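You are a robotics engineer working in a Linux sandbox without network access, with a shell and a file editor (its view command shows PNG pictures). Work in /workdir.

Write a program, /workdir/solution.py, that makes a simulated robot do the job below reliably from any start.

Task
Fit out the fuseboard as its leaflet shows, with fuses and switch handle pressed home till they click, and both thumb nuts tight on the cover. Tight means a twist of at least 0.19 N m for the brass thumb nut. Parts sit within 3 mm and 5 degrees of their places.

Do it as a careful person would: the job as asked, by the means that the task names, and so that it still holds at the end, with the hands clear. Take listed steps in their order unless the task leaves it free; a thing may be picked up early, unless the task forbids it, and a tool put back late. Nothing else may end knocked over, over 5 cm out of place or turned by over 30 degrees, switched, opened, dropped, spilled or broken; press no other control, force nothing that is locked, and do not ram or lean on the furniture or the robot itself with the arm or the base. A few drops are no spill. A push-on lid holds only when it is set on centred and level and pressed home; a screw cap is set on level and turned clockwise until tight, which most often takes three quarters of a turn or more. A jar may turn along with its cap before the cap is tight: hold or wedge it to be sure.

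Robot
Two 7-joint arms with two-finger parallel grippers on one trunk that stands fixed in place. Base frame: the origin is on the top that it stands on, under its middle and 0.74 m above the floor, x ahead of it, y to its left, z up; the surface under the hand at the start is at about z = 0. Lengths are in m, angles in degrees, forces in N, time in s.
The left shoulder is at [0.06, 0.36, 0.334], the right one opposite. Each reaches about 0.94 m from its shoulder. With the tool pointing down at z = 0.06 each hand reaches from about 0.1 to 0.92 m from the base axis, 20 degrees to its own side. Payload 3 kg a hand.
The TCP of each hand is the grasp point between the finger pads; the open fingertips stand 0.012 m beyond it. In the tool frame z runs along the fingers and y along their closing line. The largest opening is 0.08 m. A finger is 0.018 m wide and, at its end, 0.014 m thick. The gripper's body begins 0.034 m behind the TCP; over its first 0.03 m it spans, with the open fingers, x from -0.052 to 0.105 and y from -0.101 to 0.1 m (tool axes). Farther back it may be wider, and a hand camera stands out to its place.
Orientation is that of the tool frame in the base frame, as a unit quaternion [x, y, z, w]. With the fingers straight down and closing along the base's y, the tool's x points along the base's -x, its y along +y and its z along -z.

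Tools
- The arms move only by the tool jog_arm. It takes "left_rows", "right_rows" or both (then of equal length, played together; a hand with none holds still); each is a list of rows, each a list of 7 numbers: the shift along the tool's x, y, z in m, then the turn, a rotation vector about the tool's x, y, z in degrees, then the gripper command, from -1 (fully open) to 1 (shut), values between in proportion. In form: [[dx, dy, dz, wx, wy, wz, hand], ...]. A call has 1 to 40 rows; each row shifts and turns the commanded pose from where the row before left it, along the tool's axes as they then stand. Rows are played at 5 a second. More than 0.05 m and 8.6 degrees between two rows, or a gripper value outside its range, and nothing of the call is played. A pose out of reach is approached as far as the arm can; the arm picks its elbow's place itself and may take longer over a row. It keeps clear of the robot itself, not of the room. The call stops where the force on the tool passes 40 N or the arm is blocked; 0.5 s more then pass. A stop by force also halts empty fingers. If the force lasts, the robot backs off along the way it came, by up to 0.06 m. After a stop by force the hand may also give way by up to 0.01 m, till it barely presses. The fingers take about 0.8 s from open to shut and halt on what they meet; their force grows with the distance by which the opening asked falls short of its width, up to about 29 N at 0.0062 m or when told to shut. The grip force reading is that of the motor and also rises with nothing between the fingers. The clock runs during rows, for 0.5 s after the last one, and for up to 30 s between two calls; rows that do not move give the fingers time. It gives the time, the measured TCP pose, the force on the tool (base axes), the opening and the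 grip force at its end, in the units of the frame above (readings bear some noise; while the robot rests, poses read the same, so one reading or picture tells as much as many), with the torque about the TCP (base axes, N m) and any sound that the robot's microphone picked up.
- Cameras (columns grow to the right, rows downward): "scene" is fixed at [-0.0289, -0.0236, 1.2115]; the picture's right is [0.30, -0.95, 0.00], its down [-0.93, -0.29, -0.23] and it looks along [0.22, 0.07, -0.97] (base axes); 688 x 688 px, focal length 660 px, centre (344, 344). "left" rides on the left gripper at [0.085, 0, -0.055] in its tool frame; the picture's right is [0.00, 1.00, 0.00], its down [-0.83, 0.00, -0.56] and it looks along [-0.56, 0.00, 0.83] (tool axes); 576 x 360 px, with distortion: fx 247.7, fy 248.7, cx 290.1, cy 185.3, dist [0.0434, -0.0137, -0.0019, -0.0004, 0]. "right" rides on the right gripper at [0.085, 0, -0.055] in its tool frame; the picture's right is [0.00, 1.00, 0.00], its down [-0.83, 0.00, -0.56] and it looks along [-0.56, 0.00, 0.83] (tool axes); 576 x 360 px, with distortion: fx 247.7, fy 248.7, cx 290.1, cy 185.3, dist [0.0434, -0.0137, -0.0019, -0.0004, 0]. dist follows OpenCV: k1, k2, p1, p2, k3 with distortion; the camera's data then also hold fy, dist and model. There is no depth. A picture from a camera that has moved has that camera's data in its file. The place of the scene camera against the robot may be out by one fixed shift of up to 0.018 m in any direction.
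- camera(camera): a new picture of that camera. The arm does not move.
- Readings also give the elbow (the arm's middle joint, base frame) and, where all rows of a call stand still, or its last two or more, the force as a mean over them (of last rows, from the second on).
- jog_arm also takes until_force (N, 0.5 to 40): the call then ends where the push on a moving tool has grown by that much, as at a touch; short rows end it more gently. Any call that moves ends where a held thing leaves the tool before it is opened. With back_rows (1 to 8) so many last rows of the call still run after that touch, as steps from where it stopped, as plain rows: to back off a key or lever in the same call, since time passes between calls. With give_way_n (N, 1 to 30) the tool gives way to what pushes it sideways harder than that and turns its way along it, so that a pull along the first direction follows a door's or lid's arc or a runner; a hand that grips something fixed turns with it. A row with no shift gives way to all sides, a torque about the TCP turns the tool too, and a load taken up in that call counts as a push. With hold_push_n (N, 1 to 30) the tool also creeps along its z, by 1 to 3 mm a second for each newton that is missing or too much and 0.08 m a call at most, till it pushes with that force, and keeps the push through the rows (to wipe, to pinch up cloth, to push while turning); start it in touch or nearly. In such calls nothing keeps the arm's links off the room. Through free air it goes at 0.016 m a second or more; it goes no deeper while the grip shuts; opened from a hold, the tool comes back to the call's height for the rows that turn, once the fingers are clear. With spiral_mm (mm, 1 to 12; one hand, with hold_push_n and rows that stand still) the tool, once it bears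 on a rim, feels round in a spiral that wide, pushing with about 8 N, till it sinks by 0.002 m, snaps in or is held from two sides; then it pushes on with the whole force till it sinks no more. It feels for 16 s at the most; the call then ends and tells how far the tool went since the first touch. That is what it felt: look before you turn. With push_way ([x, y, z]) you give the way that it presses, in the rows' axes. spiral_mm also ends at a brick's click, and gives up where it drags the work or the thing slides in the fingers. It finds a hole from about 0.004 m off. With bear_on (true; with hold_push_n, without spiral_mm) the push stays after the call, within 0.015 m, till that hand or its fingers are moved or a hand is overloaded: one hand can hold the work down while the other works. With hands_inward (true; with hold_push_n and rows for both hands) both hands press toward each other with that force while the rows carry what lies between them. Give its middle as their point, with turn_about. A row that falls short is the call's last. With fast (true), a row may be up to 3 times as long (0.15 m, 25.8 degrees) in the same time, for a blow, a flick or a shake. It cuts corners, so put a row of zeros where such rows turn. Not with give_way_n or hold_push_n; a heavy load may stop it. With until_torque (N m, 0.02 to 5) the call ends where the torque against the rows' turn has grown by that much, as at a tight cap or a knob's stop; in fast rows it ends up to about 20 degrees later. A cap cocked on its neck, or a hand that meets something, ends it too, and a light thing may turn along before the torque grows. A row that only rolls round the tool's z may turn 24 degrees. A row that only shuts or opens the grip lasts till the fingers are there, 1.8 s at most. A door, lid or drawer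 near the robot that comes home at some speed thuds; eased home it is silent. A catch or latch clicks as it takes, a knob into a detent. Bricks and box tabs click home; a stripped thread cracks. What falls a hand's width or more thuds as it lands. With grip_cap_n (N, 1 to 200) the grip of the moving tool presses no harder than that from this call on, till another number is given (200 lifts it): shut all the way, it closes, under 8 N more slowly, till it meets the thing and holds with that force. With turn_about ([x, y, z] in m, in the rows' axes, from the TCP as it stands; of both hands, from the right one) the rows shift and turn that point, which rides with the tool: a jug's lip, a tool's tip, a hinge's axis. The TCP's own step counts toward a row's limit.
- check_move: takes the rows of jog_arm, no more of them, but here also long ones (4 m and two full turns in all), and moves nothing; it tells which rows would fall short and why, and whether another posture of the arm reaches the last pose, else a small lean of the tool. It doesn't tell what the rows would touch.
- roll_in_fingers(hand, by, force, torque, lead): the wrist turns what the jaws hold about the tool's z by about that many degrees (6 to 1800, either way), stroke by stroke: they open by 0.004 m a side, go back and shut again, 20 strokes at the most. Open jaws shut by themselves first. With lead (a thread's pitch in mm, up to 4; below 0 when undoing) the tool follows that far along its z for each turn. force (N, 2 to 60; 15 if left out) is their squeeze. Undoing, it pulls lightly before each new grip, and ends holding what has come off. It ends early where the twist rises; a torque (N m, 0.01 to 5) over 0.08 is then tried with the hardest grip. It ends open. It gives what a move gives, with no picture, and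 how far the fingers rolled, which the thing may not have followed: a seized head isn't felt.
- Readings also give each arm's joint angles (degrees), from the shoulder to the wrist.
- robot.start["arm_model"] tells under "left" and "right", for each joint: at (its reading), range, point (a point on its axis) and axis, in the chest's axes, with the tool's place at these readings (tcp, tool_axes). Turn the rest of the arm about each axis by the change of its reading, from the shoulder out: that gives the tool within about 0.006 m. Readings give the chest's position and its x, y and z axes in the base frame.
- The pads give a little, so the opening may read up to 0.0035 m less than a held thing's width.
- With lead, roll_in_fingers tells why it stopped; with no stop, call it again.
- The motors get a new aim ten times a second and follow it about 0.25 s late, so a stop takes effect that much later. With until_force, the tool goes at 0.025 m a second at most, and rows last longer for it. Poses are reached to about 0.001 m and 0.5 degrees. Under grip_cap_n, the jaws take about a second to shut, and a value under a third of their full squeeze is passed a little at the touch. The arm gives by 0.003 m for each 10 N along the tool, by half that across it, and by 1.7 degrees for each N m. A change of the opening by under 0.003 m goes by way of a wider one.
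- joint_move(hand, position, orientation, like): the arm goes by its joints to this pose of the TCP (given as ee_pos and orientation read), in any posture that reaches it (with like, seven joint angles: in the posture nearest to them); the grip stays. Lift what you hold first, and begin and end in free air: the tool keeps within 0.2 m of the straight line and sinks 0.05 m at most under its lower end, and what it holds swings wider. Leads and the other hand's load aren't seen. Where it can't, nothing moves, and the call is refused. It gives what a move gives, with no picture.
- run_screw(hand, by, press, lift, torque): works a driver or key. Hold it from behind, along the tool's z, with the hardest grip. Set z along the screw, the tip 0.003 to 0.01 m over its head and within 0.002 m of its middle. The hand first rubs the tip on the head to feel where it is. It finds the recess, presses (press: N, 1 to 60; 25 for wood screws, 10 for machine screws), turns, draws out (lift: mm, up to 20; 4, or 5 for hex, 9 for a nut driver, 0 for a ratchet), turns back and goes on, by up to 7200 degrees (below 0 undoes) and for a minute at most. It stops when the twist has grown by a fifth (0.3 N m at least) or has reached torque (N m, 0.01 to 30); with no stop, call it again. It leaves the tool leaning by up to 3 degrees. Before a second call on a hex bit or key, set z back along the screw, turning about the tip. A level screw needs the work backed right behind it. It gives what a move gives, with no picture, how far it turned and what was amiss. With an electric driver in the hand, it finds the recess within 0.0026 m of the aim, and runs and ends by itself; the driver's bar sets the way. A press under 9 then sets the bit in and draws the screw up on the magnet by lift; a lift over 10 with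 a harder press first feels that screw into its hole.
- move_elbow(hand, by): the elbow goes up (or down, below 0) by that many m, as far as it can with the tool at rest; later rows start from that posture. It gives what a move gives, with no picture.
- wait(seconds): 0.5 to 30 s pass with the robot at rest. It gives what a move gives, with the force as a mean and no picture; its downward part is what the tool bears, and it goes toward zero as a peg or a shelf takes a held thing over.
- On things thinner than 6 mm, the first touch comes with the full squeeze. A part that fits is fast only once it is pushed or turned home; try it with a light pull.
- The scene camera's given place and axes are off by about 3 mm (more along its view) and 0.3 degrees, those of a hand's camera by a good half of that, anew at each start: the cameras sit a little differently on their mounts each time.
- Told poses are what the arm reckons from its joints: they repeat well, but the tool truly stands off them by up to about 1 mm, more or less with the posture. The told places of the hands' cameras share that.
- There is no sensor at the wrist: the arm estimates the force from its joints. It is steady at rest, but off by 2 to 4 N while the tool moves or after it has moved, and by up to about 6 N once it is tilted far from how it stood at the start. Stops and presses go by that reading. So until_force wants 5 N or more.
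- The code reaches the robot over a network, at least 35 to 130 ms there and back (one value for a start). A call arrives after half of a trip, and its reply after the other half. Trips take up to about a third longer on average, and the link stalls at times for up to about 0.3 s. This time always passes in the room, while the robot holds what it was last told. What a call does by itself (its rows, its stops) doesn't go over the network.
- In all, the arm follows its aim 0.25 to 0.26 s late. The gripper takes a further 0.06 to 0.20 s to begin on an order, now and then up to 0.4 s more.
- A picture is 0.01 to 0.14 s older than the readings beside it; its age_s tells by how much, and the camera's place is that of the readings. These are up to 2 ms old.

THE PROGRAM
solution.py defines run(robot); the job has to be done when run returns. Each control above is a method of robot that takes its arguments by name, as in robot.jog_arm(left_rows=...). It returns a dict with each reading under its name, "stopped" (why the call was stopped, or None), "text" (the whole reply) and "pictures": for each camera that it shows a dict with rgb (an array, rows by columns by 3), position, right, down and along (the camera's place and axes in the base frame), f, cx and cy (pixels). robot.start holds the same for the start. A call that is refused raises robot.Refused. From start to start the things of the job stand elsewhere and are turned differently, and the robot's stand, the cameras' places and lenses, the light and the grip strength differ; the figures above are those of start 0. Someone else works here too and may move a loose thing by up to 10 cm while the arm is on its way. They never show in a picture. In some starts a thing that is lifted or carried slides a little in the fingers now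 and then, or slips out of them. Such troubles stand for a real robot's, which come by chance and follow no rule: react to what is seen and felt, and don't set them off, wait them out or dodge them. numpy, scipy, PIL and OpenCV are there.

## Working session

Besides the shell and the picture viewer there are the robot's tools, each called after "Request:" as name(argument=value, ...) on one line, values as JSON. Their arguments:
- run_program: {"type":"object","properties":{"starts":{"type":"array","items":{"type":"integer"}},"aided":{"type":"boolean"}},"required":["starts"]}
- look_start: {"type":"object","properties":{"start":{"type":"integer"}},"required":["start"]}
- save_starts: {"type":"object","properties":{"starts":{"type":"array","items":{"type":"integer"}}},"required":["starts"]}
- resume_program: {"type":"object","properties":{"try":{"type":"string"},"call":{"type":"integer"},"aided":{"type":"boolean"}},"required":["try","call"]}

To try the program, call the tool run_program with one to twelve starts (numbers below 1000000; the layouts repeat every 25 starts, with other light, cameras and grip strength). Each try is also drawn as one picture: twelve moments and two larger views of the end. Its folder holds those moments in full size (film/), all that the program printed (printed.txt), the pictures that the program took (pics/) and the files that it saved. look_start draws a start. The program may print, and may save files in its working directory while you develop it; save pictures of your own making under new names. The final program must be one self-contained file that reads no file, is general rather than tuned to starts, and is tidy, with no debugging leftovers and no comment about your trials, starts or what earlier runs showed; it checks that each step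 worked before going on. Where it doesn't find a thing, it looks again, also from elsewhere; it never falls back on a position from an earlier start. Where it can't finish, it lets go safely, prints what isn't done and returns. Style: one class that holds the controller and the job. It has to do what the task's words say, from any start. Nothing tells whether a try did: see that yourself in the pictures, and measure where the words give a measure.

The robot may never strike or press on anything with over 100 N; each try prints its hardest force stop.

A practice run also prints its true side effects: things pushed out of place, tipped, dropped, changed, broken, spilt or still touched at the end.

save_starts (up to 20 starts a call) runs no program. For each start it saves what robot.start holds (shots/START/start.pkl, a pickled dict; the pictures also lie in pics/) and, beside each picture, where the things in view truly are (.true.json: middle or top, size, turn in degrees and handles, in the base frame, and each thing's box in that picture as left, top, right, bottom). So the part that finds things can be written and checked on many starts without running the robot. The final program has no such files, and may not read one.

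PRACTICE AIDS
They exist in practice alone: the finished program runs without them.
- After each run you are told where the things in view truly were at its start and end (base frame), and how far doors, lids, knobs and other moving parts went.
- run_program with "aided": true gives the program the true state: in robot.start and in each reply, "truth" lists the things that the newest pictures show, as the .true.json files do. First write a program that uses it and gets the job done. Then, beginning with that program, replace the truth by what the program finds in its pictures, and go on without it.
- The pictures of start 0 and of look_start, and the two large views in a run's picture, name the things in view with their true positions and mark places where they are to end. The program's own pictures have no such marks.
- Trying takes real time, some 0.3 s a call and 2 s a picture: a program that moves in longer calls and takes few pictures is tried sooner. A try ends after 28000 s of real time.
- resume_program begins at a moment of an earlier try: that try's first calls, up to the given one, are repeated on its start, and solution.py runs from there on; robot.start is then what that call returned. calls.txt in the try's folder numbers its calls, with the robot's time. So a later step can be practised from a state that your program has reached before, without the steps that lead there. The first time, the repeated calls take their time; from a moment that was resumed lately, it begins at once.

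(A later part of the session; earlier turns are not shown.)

```bash
cd /workdir; cat src/a_head.py src/b_shapes.py
```

```text
"""Fits out the fuseboard: shields, fuse carriers, switch handle, cover and thumb nuts.

The hand cameras find every thing by fitting its known shape to the edges in their pictures. Grasps and
paths are planned against boxes that stand for the things and the robot. Each part is measured in the
fingers, against the board in the same picture, just before it is seated.
Lengths are in metres, except in the tables of shapes, which are in millimetres.
"""
from itertools import product
from types import SimpleNamespace

import cv2
import numpy as np
from scipy.spatial import ConvexHull
from scipy.spatial.transform import Rotation

MM = 0.001
HANDS = ("left", "right")


# ---------------------------------------------------------------- frames

def frame(rotation=np.eye(3), position=(0, 0, 0)):
    """A 4 x 4 pose, or a stack of them."""
    shape = np.broadcast_shapes(np.shape(rotation)[:-2], np.shape(position)[:-1])
    pose = np.zeros(shape + (4, 4))
    pose[..., :3, :3], pose[..., :3, 3], pose[..., 3, 3] = rotation, position, 1
    return pose


def shift(x=0.0, y=0.0, z=0.0):
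    return frame(position=np.stack(np.broadcast_arrays(x, y, z), -1))


def turn(axis, degrees):
    vector = np.radians(degrees)[..., None] * np.eye(3)["xyz".index(axis)]
    return frame(Rotation.from_rotvec(vector).as_matrix())


def twist(six):
    """The pose for a shift and a rotation vector."""
    return frame(Rotation.from_rotvec(six[3:]).as_matrix(), six[:3])


def inverse(pose):
    back = np.swapaxes(pose[..., :3, :3], -1, -2)
    return frame(back, -(back @ pose[..., :3, 3:])[..., 0])


def apply(pose, points):
    return points @ np.swapaxes(pose[..., :3, :3], -1, -2) + pose[..., None, :3, 3]


def unit(vectors):
    return vectors / np.maximum(np.linalg.norm(vectors, axis=-1, keepdims=True), 1e-12)


def apart(a, b):
    return np.linalg.norm(a[..., :3, 3] - b[..., :3, 3], axis=-1)


def angle(a, b):
    trace = (a[..., :3, :3] * b[..., :3, :3]).sum((-1, -2))
    return np.degrees(np.arccos(np.clip((trace - 1) / 2, -1, 1)))


def lean(pose):
    """How far the pose's z axis is from upright, in degrees."""
    return np.degrees(np.arccos(np.clip(pose[..., 2, 2], -1, 1)))


def heading(pose):
    return np.degrees(np.arctan2(pose[..., 1, 0], pose[..., 0, 0]))


def pointing_down(position, yaw, pitch=0.0):
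    """A tool pose; a positive pitch raises the camera's side of the hand."""
    return frame(position=position) @ turn("z", yaw) @ turn("y", 180.0 + np.asarray(pitch))


def between(a, b, fractions):
    """Poses on the straight way from one pose to another."""
    swing = Rotation.from_matrix(b[:3, :3] @ a[:3, :3].T).as_rotvec() * fractions[:, None]
    return frame(Rotation.from_rotvec(swing).as_matrix() @ a[:3, :3], a[:3, 3] + fractions[:, None] * (b - a)[:3, 3])


def raised(pose, height):
    return shift(z=height) @ pose


def jog_rows(poses, step, command):
    """Rows that lead through the poses in straight lines, and the pose at which they end.

    The robot takes rows to 0.1 mm, so each row makes up for what the rounding of the others has left over.
    """
    rows, reached = [], poses[0]
    for a, b in zip(poses, poses[1:]):
        count = int(max(apart(a, b) / step, angle(a, b) / 8)) + 1
        for pose in between(a, b, np.arange(1, count + 1) / count):
            move = inverse(reached) @ pose
            offset, swing = move[:3, 3].round(4), Rotation.from_matrix(move[:3, :3]).as_rotvec(degrees=True).round(1)
            rows.append([*offset.tolist(), *swing.tolist(), command])
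            reached = reached @ twist(np.append(offset, np.radians(swing)))
    return rows, reached


# ---------------------------------------------------------------- collision boxes

def box(x, y, z, radius=0.0, pose=np.eye(4)):
    """A box over three ranges in mm, grown by a radius: its pose (4 rows) and its sizes (last row)."""
    ranges = np.array([x, y, z], float) * MM
    sizes = np.append(abs(ranges[:, 1] - ranges[:, 0]) / 2, radius * MM)
    return np.vstack([pose @ shift(*ranges.mean(1)), sizes])


def capsule(start, end, radius):
    along = unit(end - start)
    across = unit(np.cross(along, [0.31, 0.59, 0.17]))
    pose = frame(np.column_stack([across, np.cross(along, across), along]), start)
    return box((0, 0), (0, 0), (0, np.linalg.norm(end - start) / MM), radius, pose)


def moved(pose, boxes):
    """The boxes carried by a pose, or by each of a stack of poses."""
    poses = pose[..., None, :, :] @ boxes[..., :4, :]
    return np.concatenate([poses, np.broadcast_to(boxes[..., 4:, :], poses.shape[:-2] + (1, 4))], -2)


def box_gaps(a, b):
    """A tight lower bound on the distance within each pair of boxes, from their separating axes."""
    between = inverse(a[:, :4]) @ b[:, :4]
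    axes, offset, size_a, size_b = between[:, :3, :3], between[:, :3, 3], a[:, 4, :3], b[:, 4, :3]
    span = abs(axes)
    faces_a = abs(offset) - size_a - np.einsum("nij,nj->ni", span, size_b)
    faces_b = abs(np.einsum("nij,ni->nj", axes, offset)) - size_b - np.einsum("nij,ni->nj", span, size_a)
    one, two = [1, 2, 0], [2, 0, 1]
    edges = (abs(offset[:, two, None] * axes[:, one] - offset[:, one, None] * axes[:, two])
             - size_a[:, one, None] * span[:, two] - size_a[:, two, None] * span[:, one]
             - size_b[:, None, one] * span[:, :, two] - size_b[:, None, two] * span[:, :, one])
    sine = np.sqrt(np.maximum(1 - axes ** 2, 1e-9))
    gaps = np.where(sine > 0.05, edges / sine, -1).max((1, 2))
    for faces in (faces_a, faces_b):
        gaps = np.maximum(gaps, np.linalg.norm(np.maximum(faces, 0), axis=1) + np.minimum(faces.max(1), 0))
    return gaps - a[:, 4, 3] - b[:, 4, 3]


def clearance(movers, obstacles, enough=0.03):
    """For each set of boxes in a stack, its least distance from the obstacles, capped at enough."""
    flat = movers.reshape(-1, 5, 4)
    outside = abs(apply(inverse(obstacles[:, :4]), flat[:, :3, 3])) - obstacles[:, None, 4, :3]
    rough = np.linalg.norm(np.maximum(outside, 0), axis=2) - obstacles[:, 4, 3:]
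    fixed, moving = np.nonzero(rough < np.linalg.norm(flat[:, 4, :3], axis=1) + flat[:, 4, 3] + enough)
    least = np.full(len(flat), float(enough))
    np.minimum.at(least, moving, box_gaps(flat[moving], obstacles[fixed]))
    return least.reshape(movers.shape[:-2]).min(-1)


CAMERA_MOUNT = shift(0.085, 0, -0.055) @ turn("y", -34.17) @ turn("z", 90.0)
NOTHING = np.zeros((0, 5, 4))
TABLE = np.array([box((-2000, 2000), (-2000, 2000), (-500, 0))])
MAST = np.array([box((0, 0), (0, 0), (-50, 40), 53), box((-120, 78), (-29, 29), (84, 108)),
                 capsule(np.array([0, 0, 0.1]), np.array([-0.21, 0, 1.0]), 20)])


def aim_camera(point, distance, yaw, pitch):
    """The tool pose whose camera looks at a point; at a pitch of 34 degrees it looks straight down."""
    pose = pointing_down((0, 0, 0), yaw, pitch)
    return shift(*(point - (pose @ CAMERA_MOUNT @ shift(z=distance))[:3, 3])) @ pose


def hand_boxes(opening):
    """The hand in the tool frame; the first two boxes are the fingertips."""
    inner = opening / MM / 2
    tips = [box((-9, 9), (side * inner, side * (inner + 14)), (-6, 12)) for side in (1, -1)]
    fingers = [box((-10.5, 10.5), (side * inner, side * (inner + 27)), (-34, -6)) for side in (1, -1)]
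    return np.array(tips + fingers + [
        box((-17, 17), (-96, 96), (-60, -39), 5), box((-22, 22), (-93, 93), (-100, -55), 9),
        box((-52, -27), (-16, 16), (-90, -44)), box((20, 90), (-8, 8), (-105, -62)),
        box((-14, 14), (-13, 13), (-26, 0), pose=CAMERA_MOUNT),
        box((0, 0), (0, 0), (-250, -140), 48), box((-45, 30), (-62, 62), (-130, -125), 20)])


# ---------------------------------------------------------------- arm kinematics

REST_POSTURE = np.radians([0, -25, 0, 140, 0, 65, -45])


def arm_chain(model, chest):
    """The joints of an arm, and capsules for its links with the joint that carries each."""
    point, axis = np.array(model["point"]) + chest, unit(np.array(model["axis"]))
    skew = np.cross(np.eye(3), axis[:, None])
    forearm = axis[4] * np.sign(axis[4] @ (point[4] - point[3]))
    foot = point[0] * [1, 1, 0]
    links = [(0, capsule(point[1] - 0.07 * axis[1], point[1] + 0.07 * axis[1], 62)),
             (1, capsule(point[1], point[2], 62)),
             (2, capsule(point[3] - 0.06 * axis[3], point[3] + 0.06 * axis[3], 62)),
             (4, capsule(point[4] - 0.36 * forearm, point[4] - 0.2 * forearm, 60)),
             (4, capsule(point[4] - 0.2 * forearm + 0.04 * axis[5], point[4] + 0.075 * axis[5], 48)),
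             (4, capsule(point[4] - 0.005 * axis[5], point[4] + 0.075 * axis[5], 52))]
    base = [box((0, 0), (0, 0), (-50, 60), 72, shift(*foot)), capsule(foot, point[0], 60),
            box((-140, -20), (-80, 80), (0, 20), 14, shift(*foot)), box((-70, 0), (0, 0), (0, 45), 70, shift(*foot))]
    return SimpleNamespace(
        point=point, axis=axis, skew=skew, at=np.radians(model["at"]), limits=np.radians(model["range"]),
        tool=frame(Rotation.from_matrix(np.transpose(model["tool_axes"])).as_matrix(), model["tcp"] + chest),
        carriers=[joint for joint, _ in links], links=np.array([link for _, link in links]), base=np.array(base))


def joint_motions(arm, postures):
    """How each link has moved from where the arm's model has it."""
    change = (postures - arm.at)[..., None, None]
    rotation = np.eye(3) + np.sin(change) * arm.skew + (1 - np.cos(change)) * (arm.skew @ arm.skew)
    motions = frame(rotation, arm.point - (rotation @ arm.point[..., None])[..., 0])
    for joint in range(1, 7):
        motions[:, joint] = motions[:, joint - 1] @ motions[:, joint]
    return motions


def tool_poses(arm, postures):
    return joint_motions(arm, postures)[:, 6] @ arm.tool


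def link_boxes(arm, postures):
    return moved(joint_motions(arm, postures)[:, arm.carriers], arm.links[:, None])[:, :, 0]


def solve_postures(arm, targets, seeds, rounds=30):
    """Damped least squares from each seed to its target; gives the postures and which of them got there."""
    postures = seeds.copy()
    for _ in range(rounds):
        motions = joint_motions(arm, postures)
        tools = motions[:, 6] @ arm.tool
        points = apply(motions, arm.point[:, None])[:, :, 0]
        axes = (motions[..., :3, :3] @ arm.axis[..., None])[..., 0]
        swing = targets[..., :3, :3] @ tools[:, :3, :3].transpose(0, 2, 1)
        sine = (swing - swing.transpose(0, 2, 1))[:, [2, 0, 1], [1, 2, 0]]
        error = np.hstack([targets[..., :3, 3] - tools[:, :3, 3],
                           0.3 * unit(sine) * np.radians(angle(targets, tools))[:, None]])
        size = np.linalg.norm(error, axis=1)
        rates = np.concatenate([np.cross(axes, tools[:, None, :3, 3] - points), 0.3 * axes], 2)
        room = np.minimum(postures - arm.limits[:, 0], arm.limits[:, 1] - postures)
        weighted = rates * np.clip(room / 0.3, 0.02, 1)[..., None]
        damping = (2e-6 + 0.05 * size ** 2)[:, None, None] * np.eye(6)
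        step = (weighted @ np.linalg.solve(rates.transpose(0, 2, 1) @ weighted + damping, error[..., None]))[..., 0]
        step /= np.maximum(1, abs(step).max(1, keepdims=True) / 0.5)
        postures = np.clip(postures + step, arm.limits[:, 0] + 0.035, arm.limits[:, 1] - 0.035)
    return postures, size < 0.0005


def seed_postures(arm, target):
    """Postures that face the target, with the elbow and the wrist swung various ways."""
    offset = target[:3, 3] - arm.point[0]
    facing = np.arctan2(offset[1], offset[0]) * arm.axis[0, 2]
    seeds = np.radians([[-swing, 5, swing, 150, roll, 30, -45] for swing in (0, -40, 40, -80, 80)
                        for roll in ((0, -130, 130) if abs(swing) < 50 else (0,))])
    seeds[:, 0] += facing
    spins = np.radians(np.arange(-195, 110, 30))
    spun = np.repeat(seeds[:, None], len(spins), 1)
    spun[..., 6] = spins
    misfit = angle(tool_poses(arm, spun.reshape(-1, 7)), target).reshape(len(seeds), -1)
    return spun[np.arange(len(seeds)), misfit.argmin(1)]


def awkwardness(arm, postures):
    """Grows away from the rest posture, near a joint's end and near a straight wrist."""
    room = np.minimum(postures - arm.limits[:, 0], arm.limits[:, 1] - postures)
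    return ((postures - REST_POSTURE) ** 2 @ [0.02, 0.1, 0.3, 0.02, 0.25, 0.05, 0.05]
            + (np.maximum(1 - room / 0.2, 0) ** 2).sum(-1) * 2 + 3 * np.exp(-(postures[..., 5] / 0.25) ** 2))


def own_clearance(arm, postures, hand):
    """How far the hand and the wrist stay from the rest of their own arm."""
    links = link_boxes(arm, postures)
    outer = np.concatenate([moved(tool_poses(arm, postures), hand[4:]), links[:, 4:]], 1)
    pairs = np.array(list(product(range(outer.shape[1]), (0, 1))) + [(1, 3), (1, 4), (4, 3), (4, 4)])
    gaps = box_gaps(outer[:, pairs[:, 0]].reshape(-1, 5, 4), links[:, pairs[:, 1]].reshape(-1, 5, 4))
    return np.minimum(gaps.reshape(len(postures), -1).min(1), clearance(outer, arm.base))


# ---------------------------------------------------------------- shapes

def rim(half_x, half_y, corner, z, at=(0, 0)):
    """A level rectangle with rounded corners, or a circle, as a ring of points."""
    steps = 1 if corner == 0 else 3 if corner < 3 else 7
    arcs = np.radians(np.arange(4)[:, None] * 90 + np.linspace(0, 90, steps))
    centres = np.array([[1, 1], [-1, 1], [-1, -1], [1, -1]]) * [half_x - corner, half_y - corner] + at
    points = (centres[:, None] + corner * np.stack([np.cos(arcs), np.sin(arcs)], -1)).reshape(-1, 2)
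    return np.column_stack([points, np.full(len(points), z)]) * MM


def solid(half_x, half_y, z, at=(0, 0), corner=0.0, bevel=(0.0, 0.0), painted=True, pose=np.eye(4)):
    """An upright block or cylinder, bevelled below and above; painted if it has the thing's own colour."""
    rings = [rim(half_x - inset * size, half_y - inset * size, max(corner - inset * size, 0.1 * (corner > 0)),
                 end + inward * rise * size, at)
             for end, inward, size in zip(z, (1, -1), bevel) for inset, rise in ((0, 1), (0.29, 0.29), (1, 0))]
    bounds = box((at[0] - half_x, at[0] + half_x), (at[1] - half_y, at[1] + half_y), z, pose=pose)
    return SimpleNamespace(points=apply(pose, np.unique(np.vstack(rings).round(8), axis=0)), box=bounds,
                           painted=painted)


def make_shape(solids, marks=(), step=2.5, rests=(np.eye(4),), spin=180):
    """Points along the edges of the solids and round the marks (holes, labels) on their level faces.

    rests are the ways it can lie on a table, and spin is the turn that brings it onto itself when upright.
    """
    edges = []
    for owner, part in enumerate(solids):
        hull = ConvexHull(part.points)
        for face, corner in product(range(len(hull.simplices)), range(3)):
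            other = hull.neighbors[face, corner]
            normals = hull.equations[[face, other], :3]
            if other > face and normals[0] @ normals[1] < 0.9995:
                ends = part.points[np.delete(hull.simplices[face], corner)]
                edges.append((ends, normals, normals.sum(0), owner, part.painted, False))
    for ring, facing in marks:
        for ends in zip(ring, np.roll(ring, 1, 0)):
            edges.append((np.array(ends), [[0, 0, facing]] * 2, ring.mean(0) - np.mean(ends, 0), -1, True, True))
    samples = []
    for (start, end), *rest in edges:
        length = np.linalg.norm(end - start) / MM
        count = max(1, round(length / step)) * (length > 0.8)
        samples += [(start + (end - start) * (k + 0.5) / count, unit(end - start), length / count * MM, *rest)
                    for k in range(count)]
    points, tangents, lengths, normals, outward, owners, painted, marked = map(np.array, zip(*samples))
    corners = np.vstack([part.points for part in solids])
    return SimpleNamespace(
        points=points, tangents=tangents, lengths=lengths, normals=normals, outward=outward, owners=owners,
        painted=painted, marked=marked, sharp=marked | ((normals[:, 0] * normals[:, 1]).sum(1) < 0.6),
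        boxes=np.array([part.box for part in solids]), coloured=np.array([part.painted for part in solids]),
        corners=corners, spin=spin,
        centre=(corners.min(0) + corners.max(0)) / 2, size=np.ptp(corners, axis=0),
        rests=[shift(z=-apply(rest, corners)[:, 2].min()) @ rest for rest in rests])


WAYS = np.arange(6) * 32.0 - 110
DOTS = np.array([(x - 9.5, -48.1, 59.55) for x in WAYS])
STUDS = (-140.0, 80.0)
ON_SIDE, ON_END, UPSIDE_DOWN = turn("y", 90.0), turn("x", 90.0), turn("y", 180.0)
SHAPES = {
    "shield": make_shape(
        [solid(13.55, 26.1, (0, 16), corner=2.1)],
        [(rim(7.1, 4.8, 0, z, (0, y)), facing) for y in (-14, 14) for z, facing in ((16, 1), (0, -1))],
        rests=[np.eye(4), ON_SIDE, ON_END]),
    "carrier": make_shape(
        [solid(8.9, 20.35, (20, 38.8), corner=1.8, bevel=(0, 1.3)),
         solid(11.55, 22, (11, 20), corner=1.8, bevel=(1.7, 1.7))]
        + [solid(3.5, 1.2, (0, 11), (0, y), painted=False) for y in (-14, 14)],
        rests=[np.eye(4), turn("y", 97.0), turn("x", 95.0), UPSIDE_DOWN]),
    "handle": make_shape(
        [solid(14.2, 8, (0, 23.1), corner=1.0, bevel=(0, 2.0))], [(rim(5.3, 4.15, 0, 0), -1)],
        rests=[np.eye(4), ON_SIDE, ON_END, UPSIDE_DOWN]),
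    "nut": make_shape(
        [solid(12.4, 12.4, (4, 14), corner=12.4), solid(7, 7, (0, 4), corner=7)],
        [(rim(3.3, 3.3, 3.3, z), facing) for z, facing in ((14, 1), (0, -1))],
        rests=[np.eye(4), ON_SIDE, UPSIDE_DOWN], spin=0),
    "cover": make_shape(
        [solid(30, 6, (50, 65)), solid(122.2, 30.5, (0, 50), painted=False)], step=5),
    "board": make_shape(
        [solid(180, 75, (0, 23), bevel=(0, 3)), solid(165, 52.6, (23, 58.5), (0, -2.4), bevel=(0, 4.5)),
         solid(21.3, 25.5, (58.5, 71), (130.2, 0.7)), solid(4, 3, (71, 80.8), (130, 0))]
        + [solid(r, r, z, (x, 0), corner=r) for x in STUDS for r, z in ((5.7, (58.5, 106.4)), (3, (106.4, 119)))]
        + [solid(6.43, 4.18, (58.5, 70.8), (x, y)) for x in WAYS for y in (-14, 14)],
        [(rim(96.15, 10.1, 0, 59.55, (-30, -43.5)), 1), (rim(23.2, 5.75, 0, 59.55, (130.1, -42)), 1)]
        + [(rim(4.4, 4.4, 4.4, z, (x, y)), 1) for x, y, z in DOTS], step=4),
    "rest": make_shape([solid(125, 30, (0, 8))] + [solid(125, half, (8, 19), (0, y))
                                                   for half, y in ((6.2, -23.8), (10.4, 0), (6.2, 23.8))], step=6),
    "leaflet": make_shape([solid(210, 2, (0, 297), (0, 2), pose=shift(y=-0.0965) @ turn("x", -27.0)),
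                           solid(210, 2, (0, 271), (0, -2), pose=shift(y=0.0965) @ turn("x", 12.5)),
                           solid(209, 66, (0, 70), (0, 12)), solid(209, 38, (70, 150), (0, 22))], step=10)}

# Large things seen from above, as patches: paint, height, x range, y range, weight.
PATCHES = {
    "board": [("brown", 58, (-160, 160), (-30, 48), 1), ("white", 59, (-124, 64), (-51, -36), 1),
              ("white", 59, (110, 150), (-46, -38), 0.3), ("white", 59, (-160, 160), (-28, 48), -0.7),
              ("brown", 23, (-180, 180), (-75, 75), 2), ("brown", 23, (-215, 215), (-110, 110), -2)],
    "cover": [("smoky", 50, (-120, 120), (-28, 28), 3), ("smoky", 50, (-145, 145), (-55, 55), -3),
              ("brown", 65, (-28, 28), (-5, 5), 0.8), ("brown", 65, (-120, 120), (-28, 28), -0.8)],
    "rest": [("wood", 19, (-122, 122), (-29, 29), 1.5), ("wood", 19, (-122, 122), (-7, 7), 0.8),
             ("wood", 19, (-122, 122), (-17, -11), -0.4), ("wood", 19, (-122, 122), (11, 17), -0.4),
             ("table", 0, (-160, 160), (-70, 70), 2), ("table", 0, (-125, 125), (-30, 30), -1)],
    "leaflet": [("paper", 10, (-205, 205), (-96, -86), 0.7), ("paper", 75, (-205, 205), (-65, -50), 0.7),
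                ("brown", 135, (-110, 205), (-36, -20), 1), ("table", 0, (-205, 205), (-125, -101), 1)]
    + [("table", 0, xs, (-100, -60), 0.4) for xs in ((-250, -215), (215, 250))]}

# Hue and its half width in degrees, saturation and brightness, all with the table as neutral grey of 1.
PAINTS = {
    "red": (1, 9, (0.42, 2), (0.4, 9)), "orange": (18, 8, (0.52, 2), (0.55, 9)),
    "yellow": (44, 9, (0.48, 2), (0.55, 9)), "brass": (42, 16, (0.3, 2), (0.3, 9)),
    "green": (137, 35, (0.22, 2), (0.25, 9)), "blue": (220, 30, (0.28, 2), (0.3, 9)),
    "white": (0, 360, (-1, 0.22), (1.25, 9)), "brown": (12, 18, (0.12, 0.62), (0.1, 0.8)),
    "smoky": (36, 16, (0.12, 0.38), (0.5, 1.25)), "wood": (30, 7, (0.32, 0.6), (0.9, 9)),
    "paper": (25, 35, (0.055, 0.25), (0.7, 9)), "table": (0, 360, (-1, 0.07), (0.5, 9))}
LEVELS = {"board": (23, 58.5, 71), "rest": (8, 19), "cover": (50,)}
GOOD_MATCH, SURE_MATCH = 0.42, 0.58
LEAST_SWEEP = {"board": 1.2, "cover": 1.1, "rest": 1.9, "leaflet": 2.4}
```

```bash
cd /workdir; cat src/c_see.py src/d_find.py
```

```text
# ---------------------------------------------------------------- pictures

def make_view(picture, tool, mount, screens):
    """A picture made ready for measuring; screens are the robot's boxes.

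    The mount keeps what is known of its camera: the shifts of its told place from the tool's, the error of
    its seat on the hand, and the colour in which it shows the table.
    """
    axes = Rotation.from_matrix(np.column_stack([picture["right"], picture["down"], picture["along"]]))
    mount.shifts.append(picture["position"] - (tool @ CAMERA_MOUNT)[:3, 3])
    told = frame(axes.as_matrix(), picture["position"] - np.median(mount.shifts, axis=0))
    lens = np.array([[picture["f"], 0, picture["cx"] - 0.5], [0, picture["fy"], picture["cy"] - 0.5], [0, 0, 1]])
    view = SimpleNamespace(told=told, tool=told @ inverse(CAMERA_MOUNT), mount=mount, screens=screens, lens=lens,
                           bend=np.array(picture["dist"], float), extent=np.array(picture["rgb"].shape[1::-1]) - 1)
    image = cv2.GaussianBlur(picture["rgb"].astype(np.float32), (0, 0), 0.6) + 1
    grid = np.mgrid[4:view.extent[0]:8, 4:view.extent[1]:8].reshape(2, -1).T
    floor = on_level(view, grid, 0.0)
    greys = sample(image, grid[(floor[:, 0] > 0) & (floor[:, 0] < 0.6) & in_sight(view, floor)])
    greys = greys[np.ptp(greys, axis=1) < 0.25 * greys.max(1, initial=0)]
    if len(greys) > 150:
        mount.table = np.median(greys[:, 1]) * np.median(greys / greys[:, 1:2], axis=0)
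    view.image = image / mount.table.astype(np.float32)
    view.hsv = cv2.cvtColor(cv2.GaussianBlur(view.image, (0, 0), 0.7), cv2.COLOR_RGB2HSV)
    view.paints = {}
    return view


def paint_map(view, paint):
    """How well each pixel has this paint, from 0 to 1."""
    if paint not in view.paints:
        hue, width, saturations, values = PAINTS[paint]
        h, s, v = cv2.split(view.hsv)
        if paint == "white":
            window = 2 * int(0.04 * view.lens[0, 0] / max(view.told[2, 3], 0.1)) + 1
            v = v / np.maximum(cv2.medianBlur(np.uint8(np.minimum(v, 2.5) * 100), window) / 100, 0.85)
        margins = [(width - abs((h - hue + 180) % 360 - 180)) / 5, (v / values[0] - 1) * 4, (1 - v / values[1]) * 4]
        margins += [side * (s - bound) / min(0.12, abs(bound) / 2) for side, bound in zip((1, -1), saturations)]
        view.paints[paint] = np.clip(np.min(margins, axis=0) + 0.5, 0, 1).astype(np.float32)
    return view.paints[paint]


def sample(image, pixels):
    flat = pixels.reshape(-1, 2).astype(np.float32)
    rows = np.resize(flat, (len(flat) // 256 + 1, 256, 2))
    values = cv2.remap(image, rows, None, cv2.INTER_LINEAR, borderMode=cv2.BORDER_REPLICATE)
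    return values.reshape((-1,) + image.shape[2:])[:len(flat)].reshape(pixels.shape[:-1] + image.shape[2:])


def camera_pose(view):
    return view.told @ view.mount.error


def project(view, points):
    camera = camera_pose(view)
    local = (points - camera[:3, 3]) @ camera[:3, :3]
    x, y = np.clip(local[..., :2] / np.maximum(local[..., 2:], 1e-6), -1.4, 1.4).T
    k1, k2, p1, p2, k3 = view.bend
    square = x * x + y * y
    scale = 1 + square * (k1 + square * (k2 + square * k3)) + 2 * (p1 * y + p2 * x)
    return np.stack([x * scale + p2 * square, y * scale + p1 * square]).T * np.diag(view.lens)[:2] + view.lens[:2, 2]


def on_level(view, pixels, height):
    """Where the pixels' rays come down to this height."""
    flat = cv2.undistortPoints(np.array(pixels, float).reshape(-1, 1, 2), view.lens, view.bend)[:, 0]
    camera = camera_pose(view)
    rays = np.column_stack([flat, np.ones(len(flat))]) @ camera[:3, :3].T
    return camera[:3, 3] + rays * ((height - camera[2, 3]) / np.minimum(rays[:, 2:], -0.02))


def crossings(eye, points, boxes):
    """For each box and point: where the line from the eye (0) to the point (1) enters it; infinite if nowhere."""
    back = inverse(boxes[:, :4])
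    start = apply(back, eye[None])
    way = apply(back, points) - start
    way[abs(way) < 1e-9] = 1e-9
    half = (boxes[:, 4, :3] + 0.8 * boxes[:, 4, 3:] - 0.2 * MM)[:, None] * np.sign(way)
    near, far = ((-half - start) / way).max(2), ((half - start) / way).min(2)
    return np.where((near < far) & (near > 0), near, np.inf)


def in_sight(view, points, screens=NOTHING):
    """Which points are in the picture and neither behind the robot nor behind the screens."""
    pixels = project(view, points)
    seen = ((pixels > 3) & (pixels < view.extent - 3)).all(1)
    if seen.any():
        eye, boxes = camera_pose(view)[:3, 3], np.concatenate([view.screens, screens])
        middle = points[seen].mean(0)
        spread = np.linalg.norm(points[seen] - middle, axis=1).max()
        along = np.clip((boxes[:, :3, 3] - eye) @ (middle - eye) / np.sum((middle - eye) ** 2), 0, 1)
        aside = np.linalg.norm(boxes[:, :3, 3] - eye - along[:, None] * (middle - eye), axis=1)
        boxes = boxes[aside < spread + np.linalg.norm(boxes[:, 4, :3], axis=1) + 1.4 * boxes[:, 4, 3]]
        seen[seen] = (crossings(eye, points[seen], boxes) > 1).all(0)
    return seen


def outline(view, shape, pose, screens, tops_only=False):
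    """The shape's edges that should show in the picture, and which of them bound its paint."""
    eye = apply(inverse(pose), camera_pose(view)[None, :3, 3])[0]
    facing = np.einsum("nij,nj->ni", shape.normals, eye - shape.points) > 0
    upward = facing & (shape.normals @ pose[2, :3] > 0.7)
    border, top = facing[:, 0] != facing[:, 1], upward[:, 0] != upward[:, 1]
    index = np.flatnonzero(border | top | shape.sharp & facing[:, 0])
    entries = crossings(eye, shape.points[index], shape.boxes)
    entries[np.arange(len(shape.boxes))[:, None] == shape.owners[index]] = np.inf
    free = (entries > 1).all(0)
    index, alone = index[free], np.isinf(entries[shape.coloured][:, free]).all(0)
    points = apply(pose, shape.points[index])
    seen = in_sight(view, points, screens)
    share = shape.lengths[index][seen].sum() / shape.lengths[index].sum()
    index, points, alone = index[seen], points[seen], alone[seen]
    steps = np.stack([0 * points, shape.tangents[index], unit(shape.outward[index])]) @ pose[:3, :3].T * 0.1 * MM
    pixels, along, outward = project(view, points + steps)
    normals = unit((along - pixels)[:, ::-1] * [1, -1])
    normals *= np.where(((outward - pixels) * normals).sum(1, keepdims=True) < 0, -1, 1)
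    bounds = shape.painted[index] & (shape.marked[index] | (top[index] if tops_only else border[index] & alone))
    return SimpleNamespace(
        points=points, pixels=pixels, normals=normals, share=share, bounds=bounds,
        lengths=shape.lengths[index] * np.linalg.norm(along - pixels, axis=1) / (0.1 * MM),
        crisp=(border | shape.sharp)[index])


def nearest_edges(view, edges, reach):
    """How far along its normal each edge really lies, in pixels, and how plainly it shows there (0 to 1)."""
    steps = np.arange(-reach - 1, reach + 1.01, 0.5)
    sideways = np.array([-1, 0, 1])[:, None, None] * edges.normals[:, ::-1] * [1, -1]
    strip = sample(view.image, (edges.pixels + sideways)[:, :, None] + steps[:, None] * edges.normals[:, None])
    profile = strip.mean(0)
    across = np.linalg.norm(profile[:, 2:] - profile[:, :-2], axis=2)
    along = np.linalg.norm(strip[2] - strip[0], axis=2)[:, 2:-2] / 2
    before, peak, after = across[:, :-2], across[:, 1:-1], across[:, 2:]
    plain = np.maximum(peak - along, 0) * (peak >= before) * (peak > after)
    best = (np.sqrt(plain) * np.exp(-(steps[2:-2] / reach) ** 2)).argmax(1)
    before, peak, after, plain = (a[np.arange(len(best)), best] for a in (before, peak, after, plain))
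    offset = steps[best + 2] + np.clip(0.25 * (before - after) / np.minimum(before - 2 * peak + after, -1e-6), -1, 1)
    return offset, plain ** 2 / (plain ** 2 + 0.06 ** 2)


def fit_together(views, bodies, reaches, mount_slack=1e-6, axes=np.eye(3)):
    """Moves bodies onto the pictures' edges, and with mount_slack the cameras on their mounts too.

    A body is a shape, its pose, its slack and the boxes that may hide it. A slack says how far it may be
    off: three shifts in mm and three turns in degrees, along the given axes. Gives the bodies' new poses.
    """
    shapes, poses, slacks, screens = map(list, zip(*bodies))
    mounts = list({id(view.mount): view.mount for view in views}.values())
    prior = (np.array(slacks + [np.ones(6) * mount_slack] * len(mounts)) * np.repeat([MM, np.radians(1)], 3)).ravel()
    total = np.zeros(len(prior))
    for reach in reaches:
        pivots = [frame(axes, apply(pose, shape.centre[None])[0]) for shape, pose in zip(shapes, poses)]
        rates, errors, weights = [], [], []
        for view, k in product(views, range(len(bodies))):
            edges = outline(view, shapes[k], poses[k], screens[k])
            offset, plain = nearest_edges(view, edges, reach)
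            camera = camera_pose(view)
            local = apply(inverse(camera), edges.points)
            pull = np.column_stack([edges.normals, -(edges.normals * local[:, :2]).sum(1) / local[:, 2]])
            pull *= view.lens[0, 0] / local[:, 2:]
            own = pull @ camera[:3, :3].T @ axes
            rate = np.zeros((len(pull), len(prior) // 6, 6))
            rate[:, k] = np.hstack([own, np.cross(apply(inverse(pivots[k]), edges.points), own)])
            rate[:, len(bodies) + [mount is view.mount for mount in mounts].index(True)] = -np.hstack(
                [pull, np.cross(local, pull)])
            rates.append(rate.reshape(-1, len(prior)) * prior)
            errors.append(offset)
            weights.append(plain * edges.lengths * np.where(edges.crisp, 0.5, 0.2))
        rates, errors, weights = np.vstack(rates), np.concatenate(errors), np.concatenate(weights)
        step = np.zeros(len(prior))
        for softness in np.array([1, 0.5, 0.3, 0.25]) * reach:
            weighted = rates.T * weights / (1 + ((errors - rates @ step) / softness) ** 2) ** 2
            step = np.linalg.solve(weighted @ rates + np.eye(len(prior)), weighted @ errors - total)
        total += step
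        changes = [twist(change) for change in (step * prior).reshape(-1, 6)]
        poses = [pivot @ change @ inverse(pivot) @ pose for pivot, change, pose in zip(pivots, changes, poses)]
        for mount, change in zip(mounts, changes[len(bodies):]):
            mount.error = mount.error @ change
    return poses


def fit_edges(views, shape, pose, slack, screens, reaches=(4, 3, 2, 2), axes=np.eye(3)):
    return fit_together(views, [(shape, pose, slack, screens)], reaches, axes=axes)[0]


def paint_match(view, edges, paint, shifts=np.zeros((1, 2))):
    """For each shift of the outline: how far the paint lies just inside it and not just outside."""
    pixels, normals, lengths = edges.pixels[edges.bounds], edges.normals[edges.bounds], edges.lengths[edges.bounds]
    if len(pixels) == 0:
        return np.zeros(len(shifts))
    gap = max(1.5, 2 * MM * view.lens[0, 0] / np.linalg.norm(edges.points.mean(0) - view.told[:3, 3]))
    inside, outside = sample(paint_map(view, paint),
                             pixels + np.array([-gap, gap])[:, None, None, None] * normals + shifts[:, None])
    return (inside - outside) @ lengths / lengths.sum()


def edge_match(view, edges):
    """How much of the outline lies on edges in the picture."""
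    offset, plain = nearest_edges(view, edges, 2)
    return np.average(plain / (1 + offset ** 4), weights=edges.lengths + 1e-9)


def agreement(views, thing, pose, screens):
    """How well the pictures show the thing at this pose (0 to 1), and how much of it they show at all."""
    scores, shares = [0.0], [1e-6]
    for view in views:
        edges = outline(view, thing.shape, pose, screens, thing.paint == "white")
        if edges.share > 0.2:
            score = edge_match(view, edges)
            if thing.paint:
                score = np.sqrt(score * max(paint_match(view, edges, thing.paint)[0], 0))
            scores.append(score)
            shares.append(edges.share ** 2)
    return np.average(scores, weights=shares), sum(shares)


def sweep(views, kind):
    """The pose on the table at which a large thing's patches best match all pictures, seen from above."""
    cell, origin = 5 * MM, np.array([-0.1, -0.9])
    grid = np.mgrid[0:200, 0:360].transpose(1, 2, 0) * cell + origin
    maps = {}
    for paint, height in {patch[:2] for patch in PATCHES[kind]}:
        points = np.column_stack([grid.reshape(-1, 2), np.full(grid.size // 2, height * MM)])
        total, count = np.zeros(len(points)), np.zeros(len(points))
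        for view in views:
            seen = in_sight(view, points)
            total[seen] += sample(paint_map(view, paint), project(view, points[seen]))
            count += seen
        maps[paint, height] = (total / np.maximum(count, 1)).reshape(grid.shape[:2]).astype(np.float32)
    found = []
    for yaw in np.arange(0.0, 360, 4):
        local = np.mgrid[-55:56, -55:56].transpose(1, 2, 0) * cell / MM @ turn("z", yaw)[:2, :2]
        score = 0
        for paint, height, xs, ys, weight in PATCHES[kind]:
            depth = np.minimum(local - [xs[0], ys[0]], [xs[1], ys[1]] - local).min(2)
            kernel = np.clip(depth * MM / cell + 0.5, 0, 1)
            score = score + cv2.filter2D(maps[paint, height], -1, kernel * weight / kernel.sum(),
                                         borderType=cv2.BORDER_CONSTANT)
        found.append((score.max(), shift(*grid.reshape(-1, 2)[score.argmax()]) @ turn("z", yaw)))
    return max(found, key=lambda entry: entry[0])


# ---------------------------------------------------------------- finding things

def boxes_of(things):
    return np.concatenate([np.zeros((0, 5, 4))] + [moved(thing.pose, thing.shape.boxes) for thing in things])


def centre_of(thing, pose=None):
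    return apply(thing.pose if pose is None else pose, thing.shape.centre[None])[0]


def blobs(view, paint):
    """The pixels in the middle of those patches of a paint that could be a small part, or two."""
    mask = cv2.medianBlur((paint_map(view, paint) > 0.5).astype(np.uint8), 3)
    _, labels, stats, _ = cv2.connectedComponentsWithStats(mask)
    found = []
    for label in 1 + np.flatnonzero(stats[1:, cv2.CC_STAT_AREA] > 25):
        pixels = np.argwhere(labels == label)[:, ::-1]
        middle = pixels.mean(0)
        point = on_level(view, middle, 0.02)
        area = len(pixels) * (apply(inverse(camera_pose(view)), point)[0, 2] / view.lens[0, 0] / MM) ** 2
        if 120 < area < 7000 and -0.06 < point[0, 0] < 0.85 and abs(point[0, 1]) < 1:
            spreads, ways = np.linalg.eigh(np.cov(pixels.T))
            found += [middle + side * np.sqrt(spreads[1]) * ways[:, 1] for side in ((0, 1, -1) if area > 3000 else (0,))]
    return found


def levels_under(view, pixel, thing, fixtures):
    """The heights on which a part at this pixel could stand: the table's, or those of large things."""
    levels = []
    for fixture in fixtures:
        for level in LEVELS.get(fixture.kind, ()):
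            point = apply(inverse(fixture.pose), on_level(view, pixel, level * MM + thing.shape.centre[2]))[0]
            if (abs(point[:2]) < fixture.shape.size[:2] / 2).all():
                levels.append(level * MM + fixture.pose[2, 3])
    point = on_level(view, pixel, thing.shape.centre[2])
    solid_things = boxes_of([fixture for fixture in fixtures if fixture.kind != "cover"])
    return levels + [0.0] * bool(in_sight(view, point, solid_things)[0])


def guesses(view, pixel, thing, levels):
    """For each way that the part can lie at this pixel, the pose whose outline suits the paint best."""
    shape, found = thing.shape, []
    for level, rest in product(levels, shape.rests):
        height = level + centre_of(thing, rest)[2]
        centre = on_level(view, pixel, height)[0]
        size = view.lens[0, 0] / np.linalg.norm(centre - view.told[:3, 3])
        shifts = np.mgrid[-4:5, -4:5].reshape(2, -1).T * size * (3.5 if thing.paint == "white" else 2.5) * MM
        trials = []
        for yaw in np.arange(0.0, max(shape.spin, 1) if abs(rest[2, 2]) > 0.9 else 360, 18):
            turned = turn("z", yaw) @ rest
            turned = shift(*-centre_of(thing, turned)) @ turned
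            edges = outline(view, shape, shift(*centre) @ turned, NOTHING, thing.paint == "white")
            scores = paint_match(view, edges, thing.paint, shifts) * min(1, edges.share / 0.7)
            trials.append((scores.max(), pixel + shifts[scores.argmax()], turned))
        score, middle, turned = max(trials, key=lambda trial: trial[0])
        found.append((score, shift(*on_level(view, middle, height)[0]) @ turned))
    return found


def settle(views, thing, pose, screens):
    """Fits a thing that lies about at this pose; gives how well the pictures agree, and the fitted pose."""
    views = [view for view in views if in_sight(view, apply(pose, thing.shape.corners[::5])).any()]
    if not views:
        return 0.0, pose
    aloft = apply(pose, thing.shape.corners)[:, 2].min() > 4 * MM
    slack = [5, 5, 3, 4, 4, 8] if aloft else [5, 5, 0.4, 0.05, 0.05, 8]
    if thing.shape.spin == 0 and abs(pose[2, 2]) > 0.9:
        slack[5] = 0.01
    pose = fit_edges(views, thing.shape, pose, slack, screens)
    score, share = agreement(views, thing, pose, screens)
    return score * min(1, 0.5 + 0.5 * share, 0.95 + 0.02 * share) - 0.04 * (lean(pose) > 30) - 0.03 * aloft, pose


def find_parts(views, wanted, known, hunches=()):
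    """Gives a pose to each wanted small part that the pictures show; a hunch is a score, a thing and a pose."""
    fixtures = [thing for thing in known if thing.kind in PATCHES]
    screens = boxes_of([thing for thing in known if thing.kind != "cover"])
    sorts = {(thing.kind, thing.paint): thing for thing in wanted}
    taken = [centre_of(thing) for thing in known if thing.kind not in PATCHES]
    candidates = list(hunches)
    for view, paint in product(views, sorted({thing.paint for thing in wanted})):
        for pixel in blobs(view, paint):
            explained = taken + [centre_of(thing, pose) for score, thing, pose in candidates if score > 0.75]
            if any(np.linalg.norm(on_level(view, pixel, point[2]) - point) < 0.014 for point in explained):
                continue
            rough = [(score, thing, pose) for thing in sorts.values() if thing.paint == paint
                     for score, pose in guesses(view, pixel, thing, levels_under(view, pixel, thing, fixtures))]
            rough.sort(key=lambda entry: -entry[0])
            for score, thing, pose in rough[:5]:
                if score > max(0.3, 0.6 * rough[0][0]):
                    score, pose = settle(views, thing, pose, screens)
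                    candidates.append((score, thing, pose))
    for score, sort, pose in sorted(candidates, key=lambda entry: -entry[0]):
        free = [thing for thing in wanted if thing.pose is None and (thing.kind, thing.paint) == (sort.kind, sort.paint)]
        centre = centre_of(sort, pose)
        if free and score > GOOD_MATCH and all(np.linalg.norm(centre - point) > 0.021 for point in taken):
            thing = min(free, key=lambda thing: thing is not sort)
            thing.pose, thing.score = pose, score
            taken.append(centre)
    return candidates


def read_label(views, board):
    """The colour that the board's label gives for each way; None while a dot has not been in sight."""
    order = []
    for dot in apply(board.pose, DOTS * MM):
        showing = [view for view in views if in_sight(view, dot[None], boxes_of([board]))[0]]
        if not showing:
            return None
        view = min(showing, key=lambda view: np.linalg.norm(view.told[:3, 3] - dot))
        pixels = project(view, dot + rim(1.5, 1.5, 1.5, 0))
        hue, saturation, _ = cv2.cvtColor(sample(view.image, pixels).mean(0)[None, None], cv2.COLOR_RGB2HSV)[0, 0]
        order.append("white" if saturation < 0.25 else min(
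            ("red", "yellow", "green", "blue"), key=lambda paint: abs((PAINTS[paint][0] - hue + 180) % 360 - 180)))
    return order


def shading(view, pixels):
    """How the brightness changes within pairs of pixels, as a unit vector to compare with others."""
    ends = np.log(sample(view.image, pixels).sum(-1) + 0.2)
    return unit(np.tanh(4 * (ends[..., 0] - ends[..., 1])))


def surface_of(view, shape, pose):
    """Pairs of neighbouring points on the faces that a thing shows, and the shading that it has there."""
    eye, pixels = camera_pose(view)[:3, 3], project(view, apply(pose, shape.corners))
    low, high = np.maximum(pixels.min(0), 0), np.minimum(pixels.max(0), view.extent)
    grid = np.mgrid[low[0]:high[0]:2, low[1]:high[1]:2].transpose(1, 2, 0)
    rays = np.column_stack([cv2.undistortPoints(grid.reshape(-1, 1, 2), view.lens, view.bend)[:, 0],
                            np.ones(grid.size // 2)]) @ camera_pose(view)[:3, :3].T
    depths = np.minimum(crossings(eye, eye + rays, moved(pose, shape.boxes[shape.coloured])).min(0), 1)
    points = eye + rays * depths[:, None]
    shown = ((depths < 1) & in_sight(view, points)).reshape(grid.shape[:2])
    index = np.where(cv2.erode(shown.astype(np.uint8), np.ones((5, 5))), np.arange(shown.size).reshape(shown.shape), -1)
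    pairs = np.hstack([[index[1:].ravel(), index[:-1].ravel()], [index[:, 1:].ravel(), index[:, :-1].ravel()]]).T
    points = points[pairs[pairs.min(1) >= 0]]
    return SimpleNamespace(points=apply(inverse(pose), points), shading=shading(view, project(view, points)))


def fit_hold(view, shape, hold):
    """Where a thing sits in the fingers, given about where, and how it is turned."""
    return inverse(view.tool) @ fit_edges([view], shape, view.tool @ hold, [1, 0.5, 1, 0.02, 0.02, 0.02], NOTHING,
                                          (4, 3, 2, 2), view.tool[:3, :3])


def slide_in_fingers(view, thing):
    """How a held thing has slid and swung since its surface was noted, and how well that explains the picture."""
    swings = [0, *np.outer([2, 4, 7, 11, 16, 24], [1, -1]).ravel()]
    x, z, swing = np.array(list(product(range(-12, 13), range(-8, 17), swings))).T
    tool, slides = view.tool, shift(x * MM, 0, z * MM) @ turn("y", swing)
    edges = outline(view, thing.shape, tool @ thing.hold, NOTHING)
    pixels = project(view, apply(tool @ slides @ inverse(tool), edges.points))
    inner, outer = (sample(view.image, pixels + side * edges.normals) for side in (-1.5, 1.5))
    contrast = ((inner - outer) ** 2).sum(-1) * ((pixels > 0) & (pixels < view.extent)).all(-1)
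    scores = np.average(contrast / (contrast + 0.15 ** 2), 1, edges.lengths * (1 + edges.bounds))
    scores += 0.04 * (swing == 0) + 0.04 * (abs(x) + abs(z) + abs(swing) == 0) - 0.003 * np.hypot(x, z)
    likely = np.argsort(-scores - (swing == 0) * (np.hypot(x, z) < 1.5))[:250]
    points = apply(tool @ slides[likely] @ thing.hold, thing.surface.points.reshape(-1, 3))
    alike = shading(view, project(view, points).reshape(len(likely), -1, 2, 2)) @ thing.surface.shading
    best = (scores[likely] + alike).argmax()
    return slides[likely[best]], alike[best]


# ---------------------------------------------------------------- grasps

def crowding(gaps):
    """The cost of a hand that comes so near to something."""
    return np.where(gaps < 2.4 * MM, np.inf, 2 * np.maximum(1 - gaps / (8 * MM), 0) ** 2)


def grasps_on(shape, pose, pitch):
    """For each line along which the fingers can close on a thing: its width there, tool poses and their costs."""
    is_round = shape.spin == 0
    for spin in np.arange(0.0, 360, 15 if is_round else 90):
        block = pose @ shape.boxes[0, :4] @ turn("z", spin)
        half_x, half_y, half_z = shape.boxes[0, 4, [0, 1, 2] if spin % 180 == 0 else [1, 0, 2]] / MM
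        closing = block[:3, 1]
        if abs(closing[2]) > (0.14 if is_round else 0.3):
            continue
        down = unit(closing[2] * closing - [0, 0, 1])
        tool = frame(np.column_stack([np.cross(closing, down), closing, down]), block[:3, 3]) @ turn("y", pitch)
        across, along = np.mgrid[-9:10:3, -18:4:1.5].reshape(2, -1) * MM
        tools = tool @ shift(across, 0, along)
        x, z = np.mgrid[-1:1:21j, -1:1:13j].reshape(2, -1) * [[4 if is_round else min(half_x, 20) - 1], [half_z - 0.5]]
        face = apply(inverse(tools) @ block, np.column_stack([x, 0 * x, z]) * MM) / MM
        touched = (abs(face[..., 0]) <= 9) & (abs(face[..., 2] - 3) <= 9)
        area = touched.mean(1) * np.ptp(z) * (20 if is_round else np.ptp(x))
        off_centre = touched @ x / np.maximum(touched.sum(1), 1)
        costs = 2 * (1 - np.minimum(area, 220) / 220) + (off_centre / 5) ** 2 + (across / (15 * MM)) ** 2
        hand, own = hand_boxes(2 * half_y * MM), moved(pose, shape.boxes)
        costs += crowding(np.minimum(clearance(moved(tools, hand[4:]), own),
                                     clearance(moved(tools, hand[:4]), own[1:]) + 1.5 * MM))
        usable = (area > 60) & np.isfinite(costs)
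        if usable.any():
            yield 2 * half_y * MM, tools[usable], costs[usable]
```

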